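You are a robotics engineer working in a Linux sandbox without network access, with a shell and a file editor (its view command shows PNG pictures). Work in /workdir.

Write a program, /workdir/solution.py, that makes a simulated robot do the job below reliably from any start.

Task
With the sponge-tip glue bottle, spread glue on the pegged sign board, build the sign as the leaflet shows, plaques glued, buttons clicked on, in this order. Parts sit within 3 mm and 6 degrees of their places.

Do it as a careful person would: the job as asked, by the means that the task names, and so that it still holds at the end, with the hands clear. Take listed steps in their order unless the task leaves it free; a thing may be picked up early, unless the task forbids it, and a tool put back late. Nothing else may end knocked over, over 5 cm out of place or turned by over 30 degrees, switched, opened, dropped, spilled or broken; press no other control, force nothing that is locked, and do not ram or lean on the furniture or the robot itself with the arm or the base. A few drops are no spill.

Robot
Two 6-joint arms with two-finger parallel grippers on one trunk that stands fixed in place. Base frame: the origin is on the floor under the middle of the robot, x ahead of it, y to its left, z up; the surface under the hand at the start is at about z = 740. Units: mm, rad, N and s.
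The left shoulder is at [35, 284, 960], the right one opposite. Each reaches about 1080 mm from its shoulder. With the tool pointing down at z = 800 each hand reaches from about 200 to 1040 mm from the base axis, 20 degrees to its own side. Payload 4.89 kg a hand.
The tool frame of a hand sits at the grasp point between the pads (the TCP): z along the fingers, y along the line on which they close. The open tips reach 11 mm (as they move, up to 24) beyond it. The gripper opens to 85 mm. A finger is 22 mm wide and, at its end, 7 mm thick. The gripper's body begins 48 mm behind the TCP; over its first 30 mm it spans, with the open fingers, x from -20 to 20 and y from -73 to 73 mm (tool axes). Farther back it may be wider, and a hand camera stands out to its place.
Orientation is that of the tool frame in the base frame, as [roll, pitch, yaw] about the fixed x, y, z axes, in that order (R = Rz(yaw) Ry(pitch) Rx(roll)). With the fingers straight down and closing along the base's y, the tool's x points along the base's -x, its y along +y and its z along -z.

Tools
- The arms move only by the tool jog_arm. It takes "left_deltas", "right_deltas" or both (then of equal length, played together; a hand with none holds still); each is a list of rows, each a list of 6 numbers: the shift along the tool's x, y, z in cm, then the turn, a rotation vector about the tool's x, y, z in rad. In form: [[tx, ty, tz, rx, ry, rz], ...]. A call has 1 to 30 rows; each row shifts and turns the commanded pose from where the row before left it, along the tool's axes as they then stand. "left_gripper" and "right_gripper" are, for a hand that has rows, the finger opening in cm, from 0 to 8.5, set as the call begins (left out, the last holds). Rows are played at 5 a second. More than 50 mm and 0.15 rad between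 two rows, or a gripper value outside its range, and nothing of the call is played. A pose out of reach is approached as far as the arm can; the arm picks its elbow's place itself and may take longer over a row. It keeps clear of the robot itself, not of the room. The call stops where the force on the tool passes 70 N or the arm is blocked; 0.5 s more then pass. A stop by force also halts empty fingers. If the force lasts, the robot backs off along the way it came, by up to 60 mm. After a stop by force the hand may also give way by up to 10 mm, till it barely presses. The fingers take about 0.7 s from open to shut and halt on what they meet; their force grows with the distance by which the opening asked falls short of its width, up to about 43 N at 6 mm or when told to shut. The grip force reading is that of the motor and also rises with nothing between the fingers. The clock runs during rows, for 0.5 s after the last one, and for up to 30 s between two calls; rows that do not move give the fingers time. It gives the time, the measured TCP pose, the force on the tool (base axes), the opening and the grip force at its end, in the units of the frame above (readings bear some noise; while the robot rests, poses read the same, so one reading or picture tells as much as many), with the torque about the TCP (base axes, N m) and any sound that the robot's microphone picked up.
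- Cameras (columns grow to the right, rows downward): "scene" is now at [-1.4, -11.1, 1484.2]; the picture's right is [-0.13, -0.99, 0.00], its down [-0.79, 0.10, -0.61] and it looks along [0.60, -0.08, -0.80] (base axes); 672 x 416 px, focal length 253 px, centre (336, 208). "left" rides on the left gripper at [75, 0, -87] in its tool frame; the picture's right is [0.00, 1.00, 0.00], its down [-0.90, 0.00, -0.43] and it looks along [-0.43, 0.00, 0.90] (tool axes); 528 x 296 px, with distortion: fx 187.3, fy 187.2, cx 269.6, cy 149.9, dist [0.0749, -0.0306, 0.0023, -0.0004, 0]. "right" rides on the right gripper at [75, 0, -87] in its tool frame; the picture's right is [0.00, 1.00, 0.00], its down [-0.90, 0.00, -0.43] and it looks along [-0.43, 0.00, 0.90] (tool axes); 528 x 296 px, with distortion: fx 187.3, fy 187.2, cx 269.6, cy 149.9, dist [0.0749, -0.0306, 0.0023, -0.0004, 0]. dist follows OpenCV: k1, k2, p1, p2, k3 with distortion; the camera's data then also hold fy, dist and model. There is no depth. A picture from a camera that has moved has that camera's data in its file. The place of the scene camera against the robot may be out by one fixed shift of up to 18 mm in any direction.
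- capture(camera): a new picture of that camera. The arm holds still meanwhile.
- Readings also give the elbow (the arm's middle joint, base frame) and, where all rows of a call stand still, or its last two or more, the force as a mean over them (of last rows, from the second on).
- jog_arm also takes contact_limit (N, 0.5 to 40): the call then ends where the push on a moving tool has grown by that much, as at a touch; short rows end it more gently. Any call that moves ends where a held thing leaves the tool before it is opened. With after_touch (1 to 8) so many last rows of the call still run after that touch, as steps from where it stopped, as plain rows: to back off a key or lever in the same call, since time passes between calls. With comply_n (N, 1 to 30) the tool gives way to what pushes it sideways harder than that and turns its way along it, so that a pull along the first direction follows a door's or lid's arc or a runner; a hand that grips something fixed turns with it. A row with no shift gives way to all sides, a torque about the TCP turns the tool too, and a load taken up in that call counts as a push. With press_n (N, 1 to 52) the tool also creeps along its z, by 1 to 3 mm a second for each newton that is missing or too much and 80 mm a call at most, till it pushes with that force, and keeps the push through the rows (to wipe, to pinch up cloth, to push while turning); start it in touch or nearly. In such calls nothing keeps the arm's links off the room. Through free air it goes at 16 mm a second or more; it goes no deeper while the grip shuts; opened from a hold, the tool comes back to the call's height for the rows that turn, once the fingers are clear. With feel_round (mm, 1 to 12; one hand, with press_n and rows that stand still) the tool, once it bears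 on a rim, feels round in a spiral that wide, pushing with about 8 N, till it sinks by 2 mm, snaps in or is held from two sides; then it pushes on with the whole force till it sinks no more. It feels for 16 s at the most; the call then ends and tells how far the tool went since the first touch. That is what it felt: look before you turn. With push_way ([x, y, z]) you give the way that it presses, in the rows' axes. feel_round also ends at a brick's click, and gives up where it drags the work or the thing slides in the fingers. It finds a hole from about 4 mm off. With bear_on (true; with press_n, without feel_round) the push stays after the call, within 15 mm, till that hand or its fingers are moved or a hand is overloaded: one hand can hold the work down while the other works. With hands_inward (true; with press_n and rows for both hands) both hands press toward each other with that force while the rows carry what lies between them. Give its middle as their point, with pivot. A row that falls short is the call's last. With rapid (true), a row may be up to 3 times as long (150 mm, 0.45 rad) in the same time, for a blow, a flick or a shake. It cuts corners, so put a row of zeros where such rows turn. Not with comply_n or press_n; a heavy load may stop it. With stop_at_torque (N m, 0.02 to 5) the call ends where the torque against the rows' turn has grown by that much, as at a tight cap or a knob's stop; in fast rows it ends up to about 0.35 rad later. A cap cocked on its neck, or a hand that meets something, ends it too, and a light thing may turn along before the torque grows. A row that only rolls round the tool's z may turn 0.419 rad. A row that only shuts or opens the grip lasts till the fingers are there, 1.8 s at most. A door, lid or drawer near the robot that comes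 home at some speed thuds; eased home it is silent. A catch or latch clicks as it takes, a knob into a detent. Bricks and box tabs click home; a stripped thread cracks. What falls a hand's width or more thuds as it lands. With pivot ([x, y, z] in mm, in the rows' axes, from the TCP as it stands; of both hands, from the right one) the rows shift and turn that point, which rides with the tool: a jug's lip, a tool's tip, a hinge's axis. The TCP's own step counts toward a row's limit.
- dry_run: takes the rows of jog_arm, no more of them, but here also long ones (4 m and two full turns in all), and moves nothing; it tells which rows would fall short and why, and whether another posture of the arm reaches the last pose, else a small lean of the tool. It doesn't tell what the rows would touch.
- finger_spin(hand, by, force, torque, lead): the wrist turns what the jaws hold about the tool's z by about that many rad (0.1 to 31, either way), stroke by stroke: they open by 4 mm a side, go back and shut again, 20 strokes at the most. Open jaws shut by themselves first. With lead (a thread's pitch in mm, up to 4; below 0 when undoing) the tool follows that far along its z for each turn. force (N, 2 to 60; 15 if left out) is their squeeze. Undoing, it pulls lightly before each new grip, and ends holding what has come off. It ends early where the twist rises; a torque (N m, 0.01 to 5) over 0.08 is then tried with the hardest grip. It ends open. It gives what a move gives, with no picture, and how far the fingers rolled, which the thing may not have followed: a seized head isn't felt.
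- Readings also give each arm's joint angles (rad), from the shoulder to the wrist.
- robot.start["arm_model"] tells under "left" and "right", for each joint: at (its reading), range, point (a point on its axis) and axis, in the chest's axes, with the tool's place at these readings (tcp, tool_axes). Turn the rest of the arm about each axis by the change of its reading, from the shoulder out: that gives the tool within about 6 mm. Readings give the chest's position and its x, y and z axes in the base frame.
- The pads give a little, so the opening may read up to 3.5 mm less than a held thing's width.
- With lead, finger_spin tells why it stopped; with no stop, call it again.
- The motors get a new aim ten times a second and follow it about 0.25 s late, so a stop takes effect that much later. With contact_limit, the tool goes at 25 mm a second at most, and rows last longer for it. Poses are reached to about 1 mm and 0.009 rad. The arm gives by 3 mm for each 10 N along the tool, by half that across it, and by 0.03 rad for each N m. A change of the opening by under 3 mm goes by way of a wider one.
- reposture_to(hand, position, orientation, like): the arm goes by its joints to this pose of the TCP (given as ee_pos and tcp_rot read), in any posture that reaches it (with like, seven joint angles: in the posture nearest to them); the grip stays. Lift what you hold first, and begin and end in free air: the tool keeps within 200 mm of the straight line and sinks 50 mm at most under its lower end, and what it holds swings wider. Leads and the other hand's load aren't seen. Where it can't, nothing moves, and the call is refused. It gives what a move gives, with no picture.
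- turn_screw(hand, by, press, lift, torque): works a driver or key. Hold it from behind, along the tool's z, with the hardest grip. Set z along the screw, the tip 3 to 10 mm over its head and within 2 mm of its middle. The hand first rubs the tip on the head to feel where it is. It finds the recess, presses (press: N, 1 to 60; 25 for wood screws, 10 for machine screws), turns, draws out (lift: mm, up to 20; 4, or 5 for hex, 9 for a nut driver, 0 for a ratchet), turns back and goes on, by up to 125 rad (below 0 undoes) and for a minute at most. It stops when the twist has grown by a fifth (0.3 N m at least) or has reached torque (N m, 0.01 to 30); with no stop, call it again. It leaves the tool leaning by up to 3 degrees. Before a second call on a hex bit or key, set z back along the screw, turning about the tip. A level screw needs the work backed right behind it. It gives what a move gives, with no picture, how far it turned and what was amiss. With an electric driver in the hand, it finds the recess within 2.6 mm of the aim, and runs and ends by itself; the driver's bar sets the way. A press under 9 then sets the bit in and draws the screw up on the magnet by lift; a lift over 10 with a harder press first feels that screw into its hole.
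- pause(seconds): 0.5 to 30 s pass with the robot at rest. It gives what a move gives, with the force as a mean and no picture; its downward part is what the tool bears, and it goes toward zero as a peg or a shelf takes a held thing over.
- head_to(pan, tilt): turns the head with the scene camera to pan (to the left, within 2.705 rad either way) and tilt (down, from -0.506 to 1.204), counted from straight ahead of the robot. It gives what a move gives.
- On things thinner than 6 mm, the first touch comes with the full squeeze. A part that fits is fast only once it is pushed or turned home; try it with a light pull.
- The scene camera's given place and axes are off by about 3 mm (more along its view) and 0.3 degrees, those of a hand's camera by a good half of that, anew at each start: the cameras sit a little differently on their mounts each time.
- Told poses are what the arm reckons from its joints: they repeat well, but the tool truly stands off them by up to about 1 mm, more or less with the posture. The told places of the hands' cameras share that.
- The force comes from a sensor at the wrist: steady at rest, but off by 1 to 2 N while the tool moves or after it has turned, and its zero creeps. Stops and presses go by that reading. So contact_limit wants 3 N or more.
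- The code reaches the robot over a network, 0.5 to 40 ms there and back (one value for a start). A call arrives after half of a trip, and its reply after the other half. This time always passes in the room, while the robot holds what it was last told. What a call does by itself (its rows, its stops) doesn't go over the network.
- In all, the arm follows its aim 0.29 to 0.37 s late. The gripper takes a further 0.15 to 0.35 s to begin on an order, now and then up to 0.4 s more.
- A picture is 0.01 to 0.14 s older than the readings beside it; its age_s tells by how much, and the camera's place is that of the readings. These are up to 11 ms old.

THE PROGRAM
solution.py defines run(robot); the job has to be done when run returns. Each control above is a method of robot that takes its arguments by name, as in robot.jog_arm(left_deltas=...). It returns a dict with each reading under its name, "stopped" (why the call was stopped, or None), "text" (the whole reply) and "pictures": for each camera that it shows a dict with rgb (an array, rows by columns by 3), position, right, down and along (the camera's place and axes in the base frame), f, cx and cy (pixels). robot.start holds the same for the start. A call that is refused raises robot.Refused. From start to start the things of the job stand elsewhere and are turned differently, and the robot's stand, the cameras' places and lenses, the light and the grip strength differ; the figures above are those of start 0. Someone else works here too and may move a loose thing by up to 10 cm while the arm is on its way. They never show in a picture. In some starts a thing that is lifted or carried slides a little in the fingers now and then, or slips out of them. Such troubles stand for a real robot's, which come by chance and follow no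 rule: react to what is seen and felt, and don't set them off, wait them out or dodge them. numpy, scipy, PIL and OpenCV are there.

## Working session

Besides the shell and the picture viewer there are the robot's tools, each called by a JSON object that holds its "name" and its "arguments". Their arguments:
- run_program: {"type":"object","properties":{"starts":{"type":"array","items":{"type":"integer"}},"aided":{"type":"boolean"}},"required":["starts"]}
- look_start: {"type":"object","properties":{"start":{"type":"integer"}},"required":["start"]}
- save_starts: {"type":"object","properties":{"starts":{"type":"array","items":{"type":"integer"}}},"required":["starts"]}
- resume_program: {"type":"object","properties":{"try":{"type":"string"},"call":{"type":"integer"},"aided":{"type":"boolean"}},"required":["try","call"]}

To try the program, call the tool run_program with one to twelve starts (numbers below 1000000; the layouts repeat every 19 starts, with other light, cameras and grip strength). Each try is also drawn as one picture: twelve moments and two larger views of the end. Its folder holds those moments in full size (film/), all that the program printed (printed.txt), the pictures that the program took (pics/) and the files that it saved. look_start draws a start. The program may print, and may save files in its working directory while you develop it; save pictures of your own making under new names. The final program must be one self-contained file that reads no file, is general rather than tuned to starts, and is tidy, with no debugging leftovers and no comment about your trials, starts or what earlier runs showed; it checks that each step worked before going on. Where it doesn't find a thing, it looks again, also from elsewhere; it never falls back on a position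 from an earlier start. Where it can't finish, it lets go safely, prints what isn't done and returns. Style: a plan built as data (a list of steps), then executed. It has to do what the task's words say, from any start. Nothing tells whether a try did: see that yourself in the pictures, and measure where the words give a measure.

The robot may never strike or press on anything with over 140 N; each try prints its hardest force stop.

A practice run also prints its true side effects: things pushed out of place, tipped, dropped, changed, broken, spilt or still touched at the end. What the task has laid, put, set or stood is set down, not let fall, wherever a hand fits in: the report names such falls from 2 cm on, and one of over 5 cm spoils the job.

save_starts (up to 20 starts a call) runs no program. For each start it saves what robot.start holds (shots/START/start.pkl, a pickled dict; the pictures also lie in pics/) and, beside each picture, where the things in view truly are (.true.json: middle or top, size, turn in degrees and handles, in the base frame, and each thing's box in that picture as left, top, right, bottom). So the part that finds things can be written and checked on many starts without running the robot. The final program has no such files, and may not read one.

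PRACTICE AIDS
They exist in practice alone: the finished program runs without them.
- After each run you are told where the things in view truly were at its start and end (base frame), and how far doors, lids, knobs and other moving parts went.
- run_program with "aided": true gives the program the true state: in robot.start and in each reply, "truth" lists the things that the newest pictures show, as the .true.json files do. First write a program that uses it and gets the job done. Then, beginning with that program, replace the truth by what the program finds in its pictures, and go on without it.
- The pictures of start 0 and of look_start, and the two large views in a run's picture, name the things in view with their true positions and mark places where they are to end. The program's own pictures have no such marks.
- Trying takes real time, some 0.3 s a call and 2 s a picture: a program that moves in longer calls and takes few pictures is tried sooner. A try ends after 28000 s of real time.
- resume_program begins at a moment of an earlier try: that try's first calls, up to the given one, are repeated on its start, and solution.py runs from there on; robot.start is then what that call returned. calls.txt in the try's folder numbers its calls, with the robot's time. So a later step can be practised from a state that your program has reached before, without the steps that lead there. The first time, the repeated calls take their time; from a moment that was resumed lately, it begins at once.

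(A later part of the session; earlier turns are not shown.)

{"name": "run_program", "arguments": {"starts": [0,1,2,3,4,5,6,8,9,10,13,17], "aided": true}}

```text
start 0: the program ran to its end; ended at 864 s after 591 calls; force stops 0; side effects: none; picture: runs/015_start0/film.png
truly, at the start (base frame, mm): sponge-tip glue bottle middle [547.0, -107.0, 770.0], turned 0.0 degrees; pegged sign board middle [591.0, -40.0, 761.0], turned -90.0 degrees; gingham plaque middle [703.0, 331.0, 750.0], turned -97.0 degrees; drilled red h letter middle [421.0, 332.0, 749.0], turned 46.0 degrees; drilled red o letter middle [682.0, 207.0, 752.0], turned -1.0 degrees; gingham plaque middle [594.0, 313.0, 750.0], turned -92.0 degrees; drilled green h letter middle [574.0, 197.0, 752.0], turned 59.0 degrees; drilled green o letter middle [733.0, 131.0, 752.0], turned 88.0 degrees; gingham plaque middle [500.0, 312.0, 750.0], turned -88.0 degrees; drilled red h letter middle [415.0, 234.0, 746.0], turned -103.0 degrees; drilled red o letter middle [464.0, 109.0, 752.0], turned -34.0 degrees; long frame rail middle [596.0, -355.0, 756.0], turned -90.0 degrees; short frame rail middle [514.0, -305.0, 756.0], turned 0.0 degrees; gold snowflake middle [406.0, -282.0, 745.0], turned -86.0 degrees; long frame rail middle [596.0, -405.0, 756.0], turned -90.0 degrees; short frame rail middle [633.0, -494.0, 750.0], turned -137.0 degrees
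truly, at the end (base frame, mm): sponge-tip glue bottle middle [576.0, -194.0, 795.0], turned -171.0 degrees; pegged sign board middle [590.0, -40.0, 761.0], turned -90.0 degrees; gingham plaque middle [496.0, -40.0, 758.0], turned 90.0 degrees; drilled red h letter middle [684.0, -12.0, 768.0], turned -90.0 degrees; drilled red o letter middle [496.0, -68.0, 768.0], turned -90.0 degrees; gingham plaque middle [591.0, -40.0, 758.0], turned -89.0 degrees; drilled green h letter middle [590.0, -13.0, 769.0], turned -89.0 degrees; drilled green o letter middle [591.0, -67.0, 768.0], turned 90.0 degrees; gingham plaque middle [684.0, -39.0, 758.0], turned 91.0 degrees; drilled red h letter middle [496.0, -14.0, 768.0], turned -90.0 degrees; drilled red o letter middle [684.0, -66.0, 768.0], turned -90.0 degrees; long frame rail middle [591.0, -112.0, 764.0], turned -89.0 degrees; short frame rail middle [738.0, -39.0, 764.0], turned 90.0 degrees; gold snowflake middle [638.0, -39.0, 759.0], turned -90.0 degrees; long frame rail middle [591.0, 32.0, 764.0], turned -90.0 degrees; short frame rail middle [443.0, -41.0, 764.0], turned -90.0 degrees
The sign is built.
setbacks 1

start 1: the program ran to its end; ended at 47 s after 26 calls; force stops 0; side effects: none; picture: runs/015_start1/film.png
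truly, at the start (base frame, mm): sponge-tip glue bottle middle [613.0, -201.0, 795.0], turned 12.0 degrees; pegged sign board middle [606.0, -33.0, 761.0], turned -88.0 degrees; gingham plaque middle [749.0, 270.0, 749.0], turned 13.0 degrees; drilled red h letter middle [503.0, 130.0, 752.0], turned 34.0 degrees; drilled red o letter middle [678.0, 190.0, 752.0], turned -100.0 degrees; gingham plaque middle [609.0, 393.0, 749.0], turned -79.0 degrees; drilled green h letter middle [761.0, 116.0, 746.0], turned 38.0 degrees; drilled green o letter middle [591.0, 267.0, 752.0], turned 151.0 degrees; gingham plaque middle [488.0, 247.0, 750.0], turned 113.0 degrees; drilled red h letter middle [670.0, 115.0, 752.0], turned -90.0 degrees; drilled red o letter middle [591.0, 121.0, 752.0], turned -63.0 degrees; long frame rail middle [596.0, -355.0, 756.0], turned -90.0 degrees; short frame rail middle [629.0, -502.0, 750.0], turned -63.0 degrees; gold snowflake middle [573.0, -294.0, 751.0], turned 173.0 degrees; long frame rail middle [596.0, -405.0, 756.0], turned -90.0 degrees; short frame rail middle [494.0, -148.0, 750.0], turned -177.0 degrees
truly, at the end (base frame, mm): sponge-tip glue bottle middle [613.0, -201.0, 795.0], turned 12.0 degrees; pegged sign board middle [606.0, -33.0, 761.0], turned -88.0 degrees; gingham plaque middle [749.0, 270.0, 749.0], turned 13.0 degrees; drilled red h letter middle [503.0, 130.0, 752.0], turned 34.0 degrees; drilled red o letter middle [678.0, 190.0, 752.0], turned -100.0 degrees; gingham plaque middle [609.0, 393.0, 749.0], turned -79.0 degrees; drilled green h letter middle [761.0, 116.0, 746.0], turned 38.0 degrees; drilled green o letter middle [591.0, 267.0, 752.0], turned 151.0 degrees; gingham plaque middle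 [488.0, 247.0, 750.0], turned 113.0 degrees; drilled red h letter middle [670.0, 115.0, 752.0], turned -90.0 degrees; drilled red o letter middle [591.0, 121.0, 752.0], turned -63.0 degrees; long frame rail middle [596.0, -355.0, 756.0], turned -90.0 degrees; short frame rail middle [629.0, -502.0, 750.0], turned -63.0 degrees; gold snowflake middle [573.0, -294.0, 751.0], turned 173.0 degrees; long frame rail middle [596.0, -405.0, 756.0], turned -90.0 degrees; short frame rail middle [494.0, -148.0, 750.0], turned -177.0 degrees
too many setbacks out of reach
setbacks 5

start 2: the program ran to its end; ended at 48 s after 26 calls; force stops 0; side effects: none; picture: runs/015_start2/film.png
truly, at the start (base frame, mm): sponge-tip glue bottle middle [317.0, -243.0, 789.0], turned -127.0 degrees; pegged sign board middle [478.0, -30.0, 761.0], turned -89.0 degrees; gingham plaque middle [576.0, 302.0, 750.0], turned -89.0 degrees; drilled red h letter middle [342.0, 111.0, 752.0], turned 54.0 degrees; drilled red o letter middle [442.0, 200.0, 752.0], turned 170.0 degrees; gingham plaque middle [485.0, 345.0, 750.0], turned -90.0 degrees; drilled green h letter middle [347.0, 198.0, 752.0], turned 53.0 degrees; drilled green o letter middle [719.0, 230.0, 746.0], turned -131.0 degrees; gingham plaque middle [351.0, 356.0, 750.0], turned 140.0 degrees; drilled red h letter middle [598.0, 192.0, 752.0], turned 70.0 degrees; drilled red o letter middle [455.0, 121.0, 752.0], turned -172.0 degrees; long frame rail middle [659.0, -392.0, 756.0], turned -89.0 degrees; short frame rail middle [437.0, -309.0, 756.0], turned 1.0 degrees; gold snowflake middle [451.0, -176.0, 751.0], turned -115.0 degrees; long frame rail middle [491.0, -483.0, 753.0], turned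 -67.0 degrees; short frame rail middle [601.0, -307.0, 756.0], turned 1.0 degrees
truly, at the end (base frame, mm): pegged sign board middle [478.0, -30.0, 761.0], turned -89.0 degrees; gingham plaque middle [576.0, 302.0, 750.0], turned -89.0 degrees; drilled red h letter middle [342.0, 111.0, 752.0], turned 54.0 degrees; drilled red o letter middle [442.0, 200.0, 752.0], turned 170.0 degrees; gingham plaque middle [485.0, 345.0, 750.0], turned -90.0 degrees; drilled green h letter middle [347.0, 198.0, 752.0], turned 53.0 degrees; drilled green o letter middle [719.0, 230.0, 746.0], turned -131.0 degrees; gingham plaque middle [351.0, 356.0, 750.0], turned 140.0 degrees; drilled red h letter middle [598.0, 192.0, 752.0], turned 70.0 degrees; drilled red o letter middle [455.0, 121.0, 752.0], turned -172.0 degrees; long frame rail middle [659.0, -392.0, 756.0], turned -89.0 degrees; short frame rail middle [437.0, -309.0, 756.0], turned 1.0 degrees; gold snowflake middle [451.0, -176.0, 751.0], turned -115.0 degrees; long frame rail middle [491.0, -483.0, 753.0], turned -67.0 degrees; short frame rail middle [601.0, -307.0, 756.0], turned 1.0 degrees; gold snowflake middle [554.0, -208.0, 751.0], turned -173.0 degrees
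too many setbacks out of reach
setbacks 5

start 3: the program ran to its end; ended at 608 s after 382 calls; force stops 0; side effects: none; picture: runs/015_start3/film.png
truly, at the start (base frame, mm): sponge-tip glue bottle middle [675.0, -207.0, 789.0], turned 156.0 degrees; pegged sign board middle [491.0, -40.0, 761.0], turned -90.0 degrees; gingham plaque middle [600.0, 370.0, 750.0], turned -22.0 degrees; drilled red h letter middle [416.0, 102.0, 752.0], turned -14.0 degrees; drilled red o letter middle [564.0, 189.0, 752.0], turned 158.0 degrees; gingham plaque middle [491.0, 303.0, 750.0], turned -93.0 degrees; drilled green h letter middle [322.0, 147.0, 749.0], turned -104.0 degrees; drilled green o letter middle [641.0, 135.0, 751.0], turned -149.0 degrees; gingham plaque middle [370.0, 310.0, 750.0], turned -10.0 degrees; drilled red h letter middle [766.0, 218.0, 746.0], turned 100.0 degrees; drilled red o letter middle [521.0, 86.0, 752.0], turned 95.0 degrees; long frame rail middle [607.0, -350.0, 756.0], turned 92.0 degrees; short frame rail middle [367.0, -292.0, 756.0], turned -83.0 degrees; gold snowflake middle [548.0, -282.0, 751.0], turned -179.0 degrees; long frame rail middle [486.0, -469.0, 754.0], turned -112.0 degrees; short frame rail middle [604.0, -209.0, 756.0], turned -94.0 degrees
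truly, at the end (base frame, mm): sponge-tip glue bottle middle [418.0, -84.0, 803.0], turned -117.0 degrees; pegged sign board middle [491.0, -40.0, 761.0], turned -90.0 degrees; gingham plaque middle [600.0, 370.0, 750.0], turned -22.0 degrees; drilled red h letter middle [416.0, 102.0, 752.0], turned -14.0 degrees; drilled red o letter middle [564.0, 189.0, 752.0], turned 158.0 degrees; gingham plaque middle [491.0, 303.0, 750.0], turned -93.0 degrees; drilled green h letter middle [322.0, 147.0, 749.0], turned -104.0 degrees; drilled green o letter middle [641.0, 135.0, 751.0], turned -149.0 degrees; gingham plaque middle [370.0, 310.0, 750.0], turned -10.0 degrees; drilled red h letter middle [766.0, 218.0, 746.0], turned 100.0 degrees; drilled red o letter middle [521.0, 86.0, 752.0], turned 95.0 degrees; long frame rail middle [607.0, -350.0, 756.0], turned 92.0 degrees; short frame rail middle [367.0, -292.0, 756.0], turned -83.0 degrees; long frame rail middle [486.0, -469.0, 754.0], turned -112.0 degrees; short frame rail middle [565.0, -211.0, 756.0], turned -58.0 degrees; gold snowflake middle [529.0, -207.0, 751.0], turned -129.0 degrees
too many setbacks the sponge didn't meet the board
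setbacks 5

start 4: the program ran to its end; ended at 912 s after 642 calls; force stops 0; side effects: none; picture: runs/015_start4/film.png
truly, at the start (base frame, mm): sponge-tip glue bottle middle [253.0, -174.0, 789.0], turned -99.0 degrees; pegged sign board middle [422.0, 15.0, 761.0], turned -93.0 degrees; gingham plaque middle [545.0, 447.0, 747.0], turned -172.0 degrees; drilled red h letter middle [463.0, 334.0, 752.0], turned -161.0 degrees; drilled red o letter middle [497.0, 151.0, 752.0], turned 74.0 degrees; gingham plaque middle [360.0, 430.0, 749.0], turned -12.0 degrees; drilled green h letter middle [367.0, 253.0, 752.0], turned 119.0 degrees; drilled green o letter middle [404.0, 159.0, 752.0], turned 155.0 degrees; gingham plaque middle [321.0, 329.0, 750.0], turned -1.0 degrees; drilled red h letter middle [607.0, 354.0, 749.0], turned 96.0 degrees; drilled red o letter middle [276.0, 150.0, 749.0], turned -89.0 degrees; long frame rail middle [446.0, -305.0, 756.0], turned -90.0 degrees; short frame rail middle [417.0, -226.0, 756.0], turned 171.0 degrees; gold snowflake middle [541.0, -142.0, 751.0], turned -43.0 degrees; long frame rail middle [486.0, -377.0, 756.0], turned -106.0 degrees; short frame rail middle [677.0, -258.0, 750.0], turned 172.0 degrees
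truly, at the end (base frame, mm): sponge-tip glue bottle middle [254.0, -174.0, 789.0], turned -102.0 degrees; pegged sign board middle [421.0, 15.0, 761.0], turned -93.0 degrees; gingham plaque middle [328.0, 20.0, 758.0], turned 87.0 degrees; drilled red h letter middle [517.0, 37.0, 768.0], turned 87.0 degrees; drilled red o letter middle [514.0, -16.0, 769.0], turned 87.0 degrees; gingham plaque middle [422.0, 15.0, 759.0], turned -93.0 degrees; drilled green h letter middle [422.0, 42.0, 769.0], turned 87.0 degrees; drilled green o letter middle [420.0, -12.0, 769.0], turned 87.0 degrees; gingham plaque middle [515.0, 11.0, 759.0], turned 87.0 degrees; drilled red h letter middle [329.0, 47.0, 768.0], turned -93.0 degrees; drilled red o letter middle [276.0, 150.0, 749.0], turned -89.0 degrees; long frame rail middle [446.0, -305.0, 756.0], turned -90.0 degrees; short frame rail middle [417.0, -226.0, 756.0], turned 171.0 degrees; gold snowflake middle [468.0, 13.0, 759.0], turned -33.0 degrees; long frame rail middle [486.0, -377.0, 756.0], turned -106.0 degrees; short frame rail middle [677.0, -258.0, 750.0], turned 172.0 degrees
too many setbacks the red O doesn't stay where it was seen
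setbacks 5

start 5: the program ran to its end; ended at 528 s after 359 calls; force stops 0; side effects: none; picture: runs/015_start5/film.png
truly, at the start (base frame, mm): sponge-tip glue bottle middle [479.0, -189.0, 795.0], turned 123.0 degrees; pegged sign board middle [541.0, -40.0, 761.0], turned -90.0 degrees; gingham plaque middle [557.0, 115.0, 750.0], turned -8.0 degrees; drilled red h letter middle [431.0, 75.0, 751.0], turned 90.0 degrees; drilled red o letter middle [602.0, 220.0, 752.0], turned -180.0 degrees; gingham plaque middle [603.0, 382.0, 749.0], turned -143.0 degrees; drilled green h letter middle [465.0, 206.0, 752.0], turned 115.0 degrees; drilled green o letter middle [796.0, 237.0, 746.0], turned 141.0 degrees; gingham plaque middle [426.0, 328.0, 750.0], turned 148.0 degrees; drilled red h letter middle [748.0, 336.0, 746.0], turned -65.0 degrees; drilled red o letter middle [664.0, 115.0, 752.0], turned 39.0 degrees; long frame rail middle [546.0, -355.0, 756.0], turned -90.0 degrees; short frame rail middle [486.0, -514.0, 750.0], turned 93.0 degrees; gold snowflake middle [398.0, -161.0, 751.0], turned 65.0 degrees; long frame rail middle [546.0, -405.0, 756.0], turned -90.0 degrees; short frame rail middle [688.0, -310.0, 756.0], turned -10.0 degrees
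truly, at the end (base frame, mm): sponge-tip glue bottle middle [478.0, -189.0, 795.0], turned 122.0 degrees; pegged sign board middle [541.0, -40.0, 761.0], turned -90.0 degrees; gingham plaque middle [541.0, -40.0, 758.0], turned -90.0 degrees; drilled red h letter middle [431.0, 75.0, 751.0], turned 90.0 degrees; drilled red o letter middle [602.0, 220.0, 752.0], turned -180.0 degrees; gingham plaque middle [603.0, 382.0, 749.0], turned -143.0 degrees; drilled green h letter middle [465.0, 206.0, 752.0], turned 115.0 degrees; drilled green o letter middle [796.0, 237.0, 746.0], turned 141.0 degrees; gingham plaque middle [635.0, -40.0, 759.0], turned 90.0 degrees; drilled red h letter middle [748.0, 336.0, 746.0], turned -65.0 degrees; drilled red o letter middle [664.0, 115.0, 752.0], turned 39.0 degrees; long frame rail middle [546.0, -355.0, 756.0], turned -90.0 degrees; short frame rail middle [486.0, -514.0, 750.0], turned 93.0 degrees; gold snowflake middle [398.0, -161.0, 751.0], turned 65.0 degrees; long frame rail middle [546.0, -405.0, 756.0], turned -90.0 degrees; short frame rail middle [688.0, -310.0, 756.0], turned -10.0 degrees
too many setbacks the plaque doesn't stay where it was seen
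setbacks 5

start 6: the program ran to its end; ended at 379 s after 241 calls; force stops 0; side effects: none; picture: runs/015_start6/film.png
truly, at the start (base frame, mm): sponge-tip glue bottle middle [706.0, -198.0, 778.0], turned -153.0 degrees; pegged sign board middle [491.0, -40.0, 761.0], turned -90.0 degrees; gingham plaque middle [669.0, 392.0, 744.0], turned -28.0 degrees; drilled red h letter middle [487.0, 84.0, 752.0], turned -10.0 degrees; drilled red o letter middle [666.0, 86.0, 746.0], turned -174.0 degrees; gingham plaque middle [476.0, 304.0, 750.0], turned -87.0 degrees; drilled green h letter middle [716.0, 256.0, 746.0], turned -114.0 degrees; drilled green o letter middle [361.0, 134.0, 752.0], turned -83.0 degrees; gingham plaque middle [426.0, 439.0, 744.0], turned 34.0 degrees; drilled red h letter middle [623.0, 161.0, 752.0], turned 98.0 degrees; drilled red o letter middle [293.0, 246.0, 746.0], turned 45.0 degrees; long frame rail middle [496.0, -355.0, 756.0], turned -90.0 degrees; short frame rail middle [438.0, -294.0, 756.0], turned 1.0 degrees; gold snowflake middle [427.0, -186.0, 751.0], turned 151.0 degrees; long frame rail middle [496.0, -405.0, 756.0], turned -90.0 degrees; short frame rail middle [568.0, -218.0, 756.0], turned 179.0 degrees
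truly, at the end (base frame, mm): sponge-tip glue bottle middle [475.0, -194.0, 795.0], turned 169.0 degrees; pegged sign board middle [491.0, -40.0, 761.0], turned -90.0 degrees; gingham plaque middle [491.0, -39.0, 758.0], turned -90.0 degrees; drilled red h letter middle [487.0, 84.0, 752.0], turned -10.0 degrees; drilled red o letter middle [666.0, 86.0, 746.0], turned -174.0 degrees; gingham plaque middle [585.0, -39.0, 758.0], turned 90.0 degrees; drilled green h letter middle [716.0, 256.0, 746.0], turned -114.0 degrees; drilled green o letter middle [361.0, 134.0, 752.0], turned -83.0 degrees; gingham plaque middle [426.0, 439.0, 744.0], turned 34.0 degrees; drilled red h letter middle [623.0, 161.0, 752.0], turned 98.0 degrees; drilled red o letter middle [293.0, 246.0, 746.0], turned 45.0 degrees; long frame rail middle [496.0, -355.0, 756.0], turned -90.0 degrees; short frame rail middle [438.0, -294.0, 756.0], turned 1.0 degrees; gold snowflake middle [427.0, -186.0, 751.0], turned 151.0 degrees; long frame rail middle [496.0, -405.0, 756.0], turned -90.0 degrees; short frame rail middle [568.0, -218.0, 756.0], turned 179.0 degrees
too many setbacks no hand can get at the plaque
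setbacks 5

start 8: the program ran to its end; ended at 304 s after 201 calls; force stops 0; side effects: none; picture: runs/015_start8/film.png
truly, at the start (base frame, mm): sponge-tip glue bottle middle [659.0, -254.0, 795.0], turned 101.0 degrees; pegged sign board middle [469.0, -32.0, 761.0], turned -87.0 degrees; gingham plaque middle [510.0, 396.0, 748.0], turned 19.0 degrees; drilled red h letter middle [319.0, 155.0, 749.0], turned 54.0 degrees; drilled red o letter middle [441.0, 178.0, 752.0], turned 24.0 degrees; gingham plaque middle [675.0, 323.0, 744.0], turned -92.0 degrees; drilled green h letter middle [469.0, 102.0, 752.0], turned 131.0 degrees; drilled green o letter middle [467.0, 272.0, 752.0], turned -90.0 degrees; gingham plaque middle [365.0, 361.0, 750.0], turned -45.0 degrees; drilled red h letter middle [587.0, 273.0, 752.0], turned -70.0 degrees; drilled red o letter middle [658.0, 195.0, 749.0], turned -161.0 degrees; long frame rail middle [496.0, -355.0, 756.0], turned -90.0 degrees; short frame rail middle [470.0, -274.0, 756.0], turned 39.0 degrees; gold snowflake middle [386.0, -157.0, 750.0], turned 49.0 degrees; long frame rail middle [496.0, -405.0, 756.0], turned -90.0 degrees; short frame rail middle [416.0, -494.0, 750.0], turned 169.0 degrees
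truly, at the end (base frame, mm): sponge-tip glue bottle middle [725.0, -253.0, 756.0], turned 90.0 degrees; pegged sign board middle [469.0, -32.0, 761.0], turned -87.0 degrees; gingham plaque middle [510.0, 396.0, 748.0], turned 19.0 degrees; drilled red h letter middle [319.0, 155.0, 749.0], turned 54.0 degrees; drilled red o letter middle [441.0, 178.0, 752.0], turned 24.0 degrees; gingham plaque middle [675.0, 323.0, 744.0], turned -92.0 degrees; drilled green h letter middle [469.0, 102.0, 752.0], turned 131.0 degrees; drilled green o letter middle [467.0, 272.0, 752.0], turned -90.0 degrees; gingham plaque middle [365.0, 361.0, 750.0], turned -45.0 degrees; drilled red h letter middle [587.0, 273.0, 752.0], turned -70.0 degrees; drilled red o letter middle [658.0, 195.0, 749.0], turned -161.0 degrees; long frame rail middle [496.0, -355.0, 756.0], turned -90.0 degrees; short frame rail middle [470.0, -274.0, 756.0], turned 39.0 degrees; gold snowflake middle [386.0, -157.0, 750.0], turned 49.0 degrees; long frame rail middle [496.0, -405.0, 756.0], turned -90.0 degrees; short frame rail middle [416.0, -494.0, 750.0], turned 169.0 degrees
too many setbacks no hand can get at the glue bottle
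setbacks 5

start 9: the program ran to its end; ended at 619 s after 398 calls; force stops 0; side effects: none; picture: runs/015_start9/film.png
truly, at the start (base frame, mm): sponge-tip glue bottle middle [266.0, -185.0, 789.0], turned -146.0 degrees; pegged sign board middle [441.0, 10.0, 761.0], turned -90.0 degrees; gingham plaque middle [624.0, 359.0, 748.0], turned 169.0 degrees; drilled red h letter middle [459.0, 146.0, 752.0], turned 129.0 degrees; drilled red o letter middle [306.0, 181.0, 752.0], turned 161.0 degrees; gingham plaque middle [443.0, 439.0, 749.0], turned 103.0 degrees; drilled green h letter middle [570.0, 442.0, 749.0], turned -172.0 degrees; drilled green o letter middle [654.0, 266.0, 746.0], turned -151.0 degrees; gingham plaque middle [323.0, 448.0, 748.0], turned -28.0 degrees; drilled red h letter middle [466.0, 255.0, 752.0], turned -34.0 degrees; drilled red o letter middle [259.0, 332.0, 746.0], turned -13.0 degrees; long frame rail middle [446.0, -305.0, 756.0], turned -90.0 degrees; short frame rail middle [364.0, -255.0, 756.0], turned 0.0 degrees; gold snowflake middle [302.0, -103.0, 749.0], turned -45.0 degrees; long frame rail middle [591.0, -453.0, 750.0], turned -60.0 degrees; short frame rail middle [516.0, -187.0, 756.0], turned 151.0 degrees
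truly, at the end (base frame, mm): sponge-tip glue bottle middle [266.0, -184.0, 789.0], turned -144.0 degrees; pegged sign board middle [441.0, 10.0, 761.0], turned -90.0 degrees; gingham plaque middle [535.0, 10.0, 758.0], turned 90.0 degrees; drilled red h letter middle [459.0, 146.0, 752.0], turned 129.0 degrees; drilled red o letter middle [306.0, 181.0, 752.0], turned 161.0 degrees; gingham plaque middle [441.0, 10.0, 758.0], turned -90.0 degrees; drilled green h letter middle [570.0, 442.0, 749.0], turned -172.0 degrees; drilled green o letter middle [654.0, 266.0, 746.0], turned -151.0 degrees; gingham plaque middle [323.0, 448.0, 748.0], turned -28.0 degrees; drilled red h letter middle [466.0, 255.0, 752.0], turned -34.0 degrees; drilled red o letter middle [259.0, 332.0, 746.0], turned -13.0 degrees; long frame rail middle [446.0, -305.0, 756.0], turned -90.0 degrees; short frame rail middle [364.0, -255.0, 756.0], turned 0.0 degrees; gold snowflake middle [302.0, -103.0, 749.0], turned -45.0 degrees; long frame rail middle [591.0, -453.0, 750.0], turned -60.0 degrees; short frame rail middle [516.0, -187.0, 756.0], turned 151.0 degrees
too many setbacks no hand can get at the plaque
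setbacks 5

start 10: the program ran to its end; ended at 46 s after 26 calls; force stops 0; side effects: none; picture: runs/015_start10/film.png
truly, at the start (base frame, mm): sponge-tip glue bottle middle [418.0, -156.0, 789.0], turned 161.0 degrees; pegged sign board middle [591.0, -40.0, 761.0], turned -90.0 degrees; gingham plaque middle [748.0, 366.0, 748.0], turned -93.0 degrees; drilled red h letter middle [590.0, 263.0, 752.0], turned -165.0 degrees; drilled red o letter middle [686.0, 190.0, 752.0], turned -94.0 degrees; gingham plaque middle [809.0, 233.0, 744.0], turned 173.0 degrees; drilled green h letter middle [518.0, 94.0, 752.0], turned 126.0 degrees; drilled green o letter middle [451.0, 185.0, 752.0], turned 25.0 degrees; gingham plaque middle [501.0, 394.0, 748.0], turned -93.0 degrees; drilled red h letter middle [650.0, 381.0, 750.0], turned 63.0 degrees; drilled red o letter middle [770.0, 123.0, 746.0], turned -86.0 degrees; long frame rail middle [596.0, -355.0, 756.0], turned -90.0 degrees; short frame rail middle [514.0, -305.0, 756.0], turned 0.0 degrees; gold snowflake middle [731.0, -155.0, 750.0], turned 45.0 degrees; long frame rail middle [596.0, -405.0, 756.0], turned -90.0 degrees; short frame rail middle [624.0, -534.0, 750.0], turned 23.0 degrees
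truly, at the end (base frame, mm): sponge-tip glue bottle middle [418.0, -156.0, 789.0], turned 161.0 degrees; pegged sign board middle [591.0, -40.0, 761.0], turned -90.0 degrees; gingham plaque middle [748.0, 366.0, 748.0], turned -93.0 degrees; drilled red h letter middle [590.0, 263.0, 752.0], turned -165.0 degrees; drilled red o letter middle [686.0, 190.0, 752.0], turned -94.0 degrees; gingham plaque middle [809.0, 233.0, 744.0], turned 173.0 degrees; drilled green h letter middle [518.0, 94.0, 752.0], turned 126.0 degrees; drilled green o letter middle [451.0, 185.0, 752.0], turned 25.0 degrees; gingham plaque middle [501.0, 394.0, 748.0], turned -93.0 degrees; drilled red h letter middle [650.0, 381.0, 750.0], turned 63.0 degrees; drilled red o letter middle [770.0, 123.0, 746.0], turned -86.0 degrees; long frame rail middle [596.0, -355.0, 756.0], turned -90.0 degrees; short frame rail middle [514.0, -305.0, 756.0], turned 0.0 degrees; gold snowflake middle [731.0, -155.0, 750.0], turned 45.0 degrees; long frame rail middle [596.0, -405.0, 756.0], turned -90.0 degrees; short frame rail middle [624.0, -534.0, 750.0], turned 23.0 degrees
too many setbacks out of reach
setbacks 5

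start 13: the program ran to its end; ended at 452 s after 284 calls; force stops 0; side effects: none; picture: runs/015_start13/film.png
truly, at the start (base frame, mm): sponge-tip glue bottle middle [459.0, -208.0, 795.0], turned 104.0 degrees; pegged sign board middle [425.0, 8.0, 761.0], turned -87.0 degrees; gingham plaque middle [548.0, 406.0, 750.0], turned -102.0 degrees; drilled red h letter middle [281.0, 207.0, 750.0], turned 160.0 degrees; drilled red o letter middle [567.0, 296.0, 752.0], turned -84.0 degrees; gingham plaque middle [452.0, 380.0, 750.0], turned -101.0 degrees; drilled green h letter middle [264.0, 386.0, 746.0], turned -165.0 degrees; drilled green o letter middle [376.0, 233.0, 752.0], turned -4.0 degrees; gingham plaque middle [353.0, 345.0, 750.0], turned -90.0 degrees; drilled red h letter middle [606.0, 183.0, 750.0], turned -102.0 degrees; drilled red o letter middle [499.0, 161.0, 752.0], turned 21.0 degrees; long frame rail middle [446.0, -305.0, 756.0], turned -90.0 degrees; short frame rail middle [318.0, -235.0, 756.0], turned -176.0 degrees; gold snowflake middle [525.0, -370.0, 751.0], turned -126.0 degrees; long frame rail middle [472.0, -487.0, 750.0], turned 87.0 degrees; short frame rail middle [591.0, -263.0, 756.0], turned 169.0 degrees
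truly, at the end (base frame, mm): sponge-tip glue bottle middle [458.0, -208.0, 795.0], turned 105.0 degrees; pegged sign board middle [425.0, 8.0, 761.0], turned -87.0 degrees; gingham plaque middle [548.0, 406.0, 750.0], turned -102.0 degrees; drilled red h letter middle [281.0, 207.0, 750.0], turned 160.0 degrees; drilled red o letter middle [567.0, 296.0, 752.0], turned -84.0 degrees; gingham plaque middle [519.0, 13.0, 758.0], turned 93.0 degrees; drilled green h letter middle [264.0, 386.0, 746.0], turned -165.0 degrees; drilled green o letter middle [376.0, 233.0, 752.0], turned -4.0 degrees; gingham plaque middle [353.0, 345.0, 750.0], turned -90.0 degrees; drilled red h letter middle [606.0, 183.0, 750.0], turned -102.0 degrees; drilled red o letter middle [499.0, 161.0, 752.0], turned 21.0 degrees; long frame rail middle [446.0, -305.0, 756.0], turned -90.0 degrees; short frame rail middle [318.0, -235.0, 756.0], turned -176.0 degrees; gold snowflake middle [525.0, -370.0, 751.0], turned -126.0 degrees; long frame rail middle [472.0, -487.0, 750.0], turned 87.0 degrees; short frame rail middle [591.0, -263.0, 756.0], turned 169.0 degrees
too many setbacks stopped in row 3 (left hand): the held thing left the tool; the commanded pose is now the measured one
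setbacks 5

start 17: the program ran to its end; ended at 497 s after 334 calls; force stops 0; side effects: none; picture: runs/015_start17/film.png
truly, at the start (base frame, mm): sponge-tip glue bottle middle [288.0, -182.0, 795.0], turned 140.0 degrees; pegged sign board middle [385.0, -45.0, 761.0], turned -90.0 degrees; gingham plaque middle [526.0, 361.0, 750.0], turned -58.0 degrees; drilled red h letter middle [322.0, 374.0, 751.0], turned 179.0 degrees; drilled red o letter middle [512.0, 197.0, 752.0], turned -172.0 degrees; gingham plaque middle [345.0, 287.0, 750.0], turned 1.0 degrees; drilled green h letter middle [313.0, 111.0, 752.0], turned 118.0 degrees; drilled green o letter middle [260.0, 199.0, 752.0], turned -103.0 degrees; gingham plaque middle [232.0, 351.0, 748.0], turned 75.0 degrees; drilled red h letter middle [491.0, 83.0, 752.0], turned -99.0 degrees; drilled red o letter middle [407.0, 90.0, 752.0], turned 124.0 degrees; long frame rail middle [396.0, -355.0, 756.0], turned -90.0 degrees; short frame rail middle [314.0, -305.0, 756.0], turned 0.0 degrees; gold snowflake middle [531.0, -154.0, 749.0], turned 5.0 degrees; long frame rail middle [421.0, -406.0, 756.0], turned 97.0 degrees; short frame rail middle [539.0, -323.0, 756.0], turned 1.0 degrees
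truly, at the end (base frame, mm): sponge-tip glue bottle middle [287.0, -182.0, 795.0], turned 141.0 degrees; pegged sign board middle [383.0, -44.0, 761.0], turned -90.0 degrees; gingham plaque middle [384.0, -44.0, 758.0], turned -90.0 degrees; drilled red h letter middle [322.0, 374.0, 751.0], turned 179.0 degrees; drilled red o letter middle [512.0, 197.0, 752.0], turned -172.0 degrees; gingham plaque middle [477.0, -45.0, 758.0], turned -90.0 degrees; drilled green h letter middle [313.0, 111.0, 752.0], turned 118.0 degrees; drilled green o letter middle [260.0, 199.0, 752.0], turned -103.0 degrees; gingham plaque middle [232.0, 351.0, 748.0], turned 75.0 degrees; drilled red h letter middle [491.0, 83.0, 752.0], turned -99.0 degrees; drilled red o letter middle [407.0, 90.0, 752.0], turned 124.0 degrees; long frame rail middle [396.0, -355.0, 756.0], turned -90.0 degrees; short frame rail middle [314.0, -305.0, 756.0], turned 0.0 degrees; gold snowflake middle [531.0, -154.0, 749.0], turned 5.0 degrees; long frame rail middle [421.0, -406.0, 756.0], turned 97.0 degrees; short frame rail middle [539.0, -323.0, 756.0], turned 1.0 degrees
too many setbacks no hand can get at the plaque
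setbacks 5
```

```bash
cd /workdir && ls && wc -l src/* && for s in 1 2 10 3; do echo == $s; grep -E 'SETBACK|TRUTH|STEP' runs/015_start$s/trace.txt | cut -c1-300; done
```

```text
build.sh
dev
pics
runs
shots
solution.py
src
start0
v
  106 src/00_head.py
  153 src/10_shapes.py
   51 src/20_gripper.py
  211 src/30_view.py
  173 src/40_kinds.py
  142 src/50_search.py
  123 src/60_arm.py
  202 src/70_table.py
  193 src/80_hands.py
  317 src/90_job.py
 1671 total
== 1
STEP find the board and the parts
SETBACK out of reach view 1 [0.09 0.12 0.06] ['look_from', 'travel', 'follow', '_play2', 'play']
SETBACK out of reach view 3 [0.07 0.06 0.06] ['look_from', 'travel', 'follow', '_play2', 'play']
SETBACK out of reach view 5 [0.05 0.12 0.07] ['look_from', 'travel', 'follow', '_play2', 'play']
SETBACK out of reach view 7 [0.08 0.07 0.12] ['look_from', 'travel', 'follow', '_play2', 'play']
SETBACK out of reach view 9 [0.06 0.12 0.12] ['look_from', 'travel', 'follow', '_play2', 'play']
== 2
STEP find the board and the parts
SETBACK out of reach view 1 [0.13 0.06 0.14] ['look_from', 'travel', 'follow', '_play2', 'play']
SETBACK out of reach view 3 [0.12 0.05 0.11] ['look_from', 'travel', 'follow', '_play2', 'play']
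SETBACK out of reach view 5 [0.06 0.06 0.14] ['look_from', 'travel', 'follow', '_play2', 'play']
SETBACK out of reach view 7 [0.06 0.15 0.07] ['look_from', 'travel', 'follow', '_play2', 'play']
SETBACK out of reach view 9 [0.12 0.08 0.07] ['look_from', 'travel', 'follow', '_play2', 'play']
== 10
STEP find the board and the parts
SETBACK out of reach view 1 [0.09 0.07 0.07] ['look_from', 'travel', 'follow', '_play2', 'play']
SETBACK out of reach view 3 [0.06 0.08 0.08] ['look_from', 'travel', 'follow', '_play2', 'play']
SETBACK out of reach view 5 [0.08 0.05 0.08] ['look_from', 'travel', 'follow', '_play2', 'play']
SETBACK out of reach view 7 [0.06 0.76 0.04] ['look_from', 'travel', 'follow', '_play2', 'play']
SETBACK out of reach view 9 [0.06 0.09 0.1 ] ['look_from', 'travel', 'follow', '_play2', 'play']
== 3
STEP find the board and the parts
STEP spread the glue
SETBACK the sponge leaves too little glue view 29 [0.81 0.88 0.88] ['run', 'run', 'execute', 'execute', 'spread_glue']
SETBACK the sponge leaves too little glue view 51 [0.8  0.89 0.89] ['run', 'run', 'execute', 'execute', 'spread_glue']
SETBACK the sponge leaves too little glue view 77 [0.73 0.88 0.88] ['run', 'run', 'execute', 'execute', 'spread_glue']
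SETBACK the sponge leaves too little glue view 102 [0.74 0.85 0.85] ['run', 'run', 'execute', 'execute', 'spread_glue']
TRUTH surprise 115 short frame rail [ 565. -211.  756.] -58.00 0
SETBACK the sponge didn't meet the board view 115 [0.66 0.84 0.84] ['execute', 'execute', 'spread_glue', '<genexpr>', 'stroke']
```

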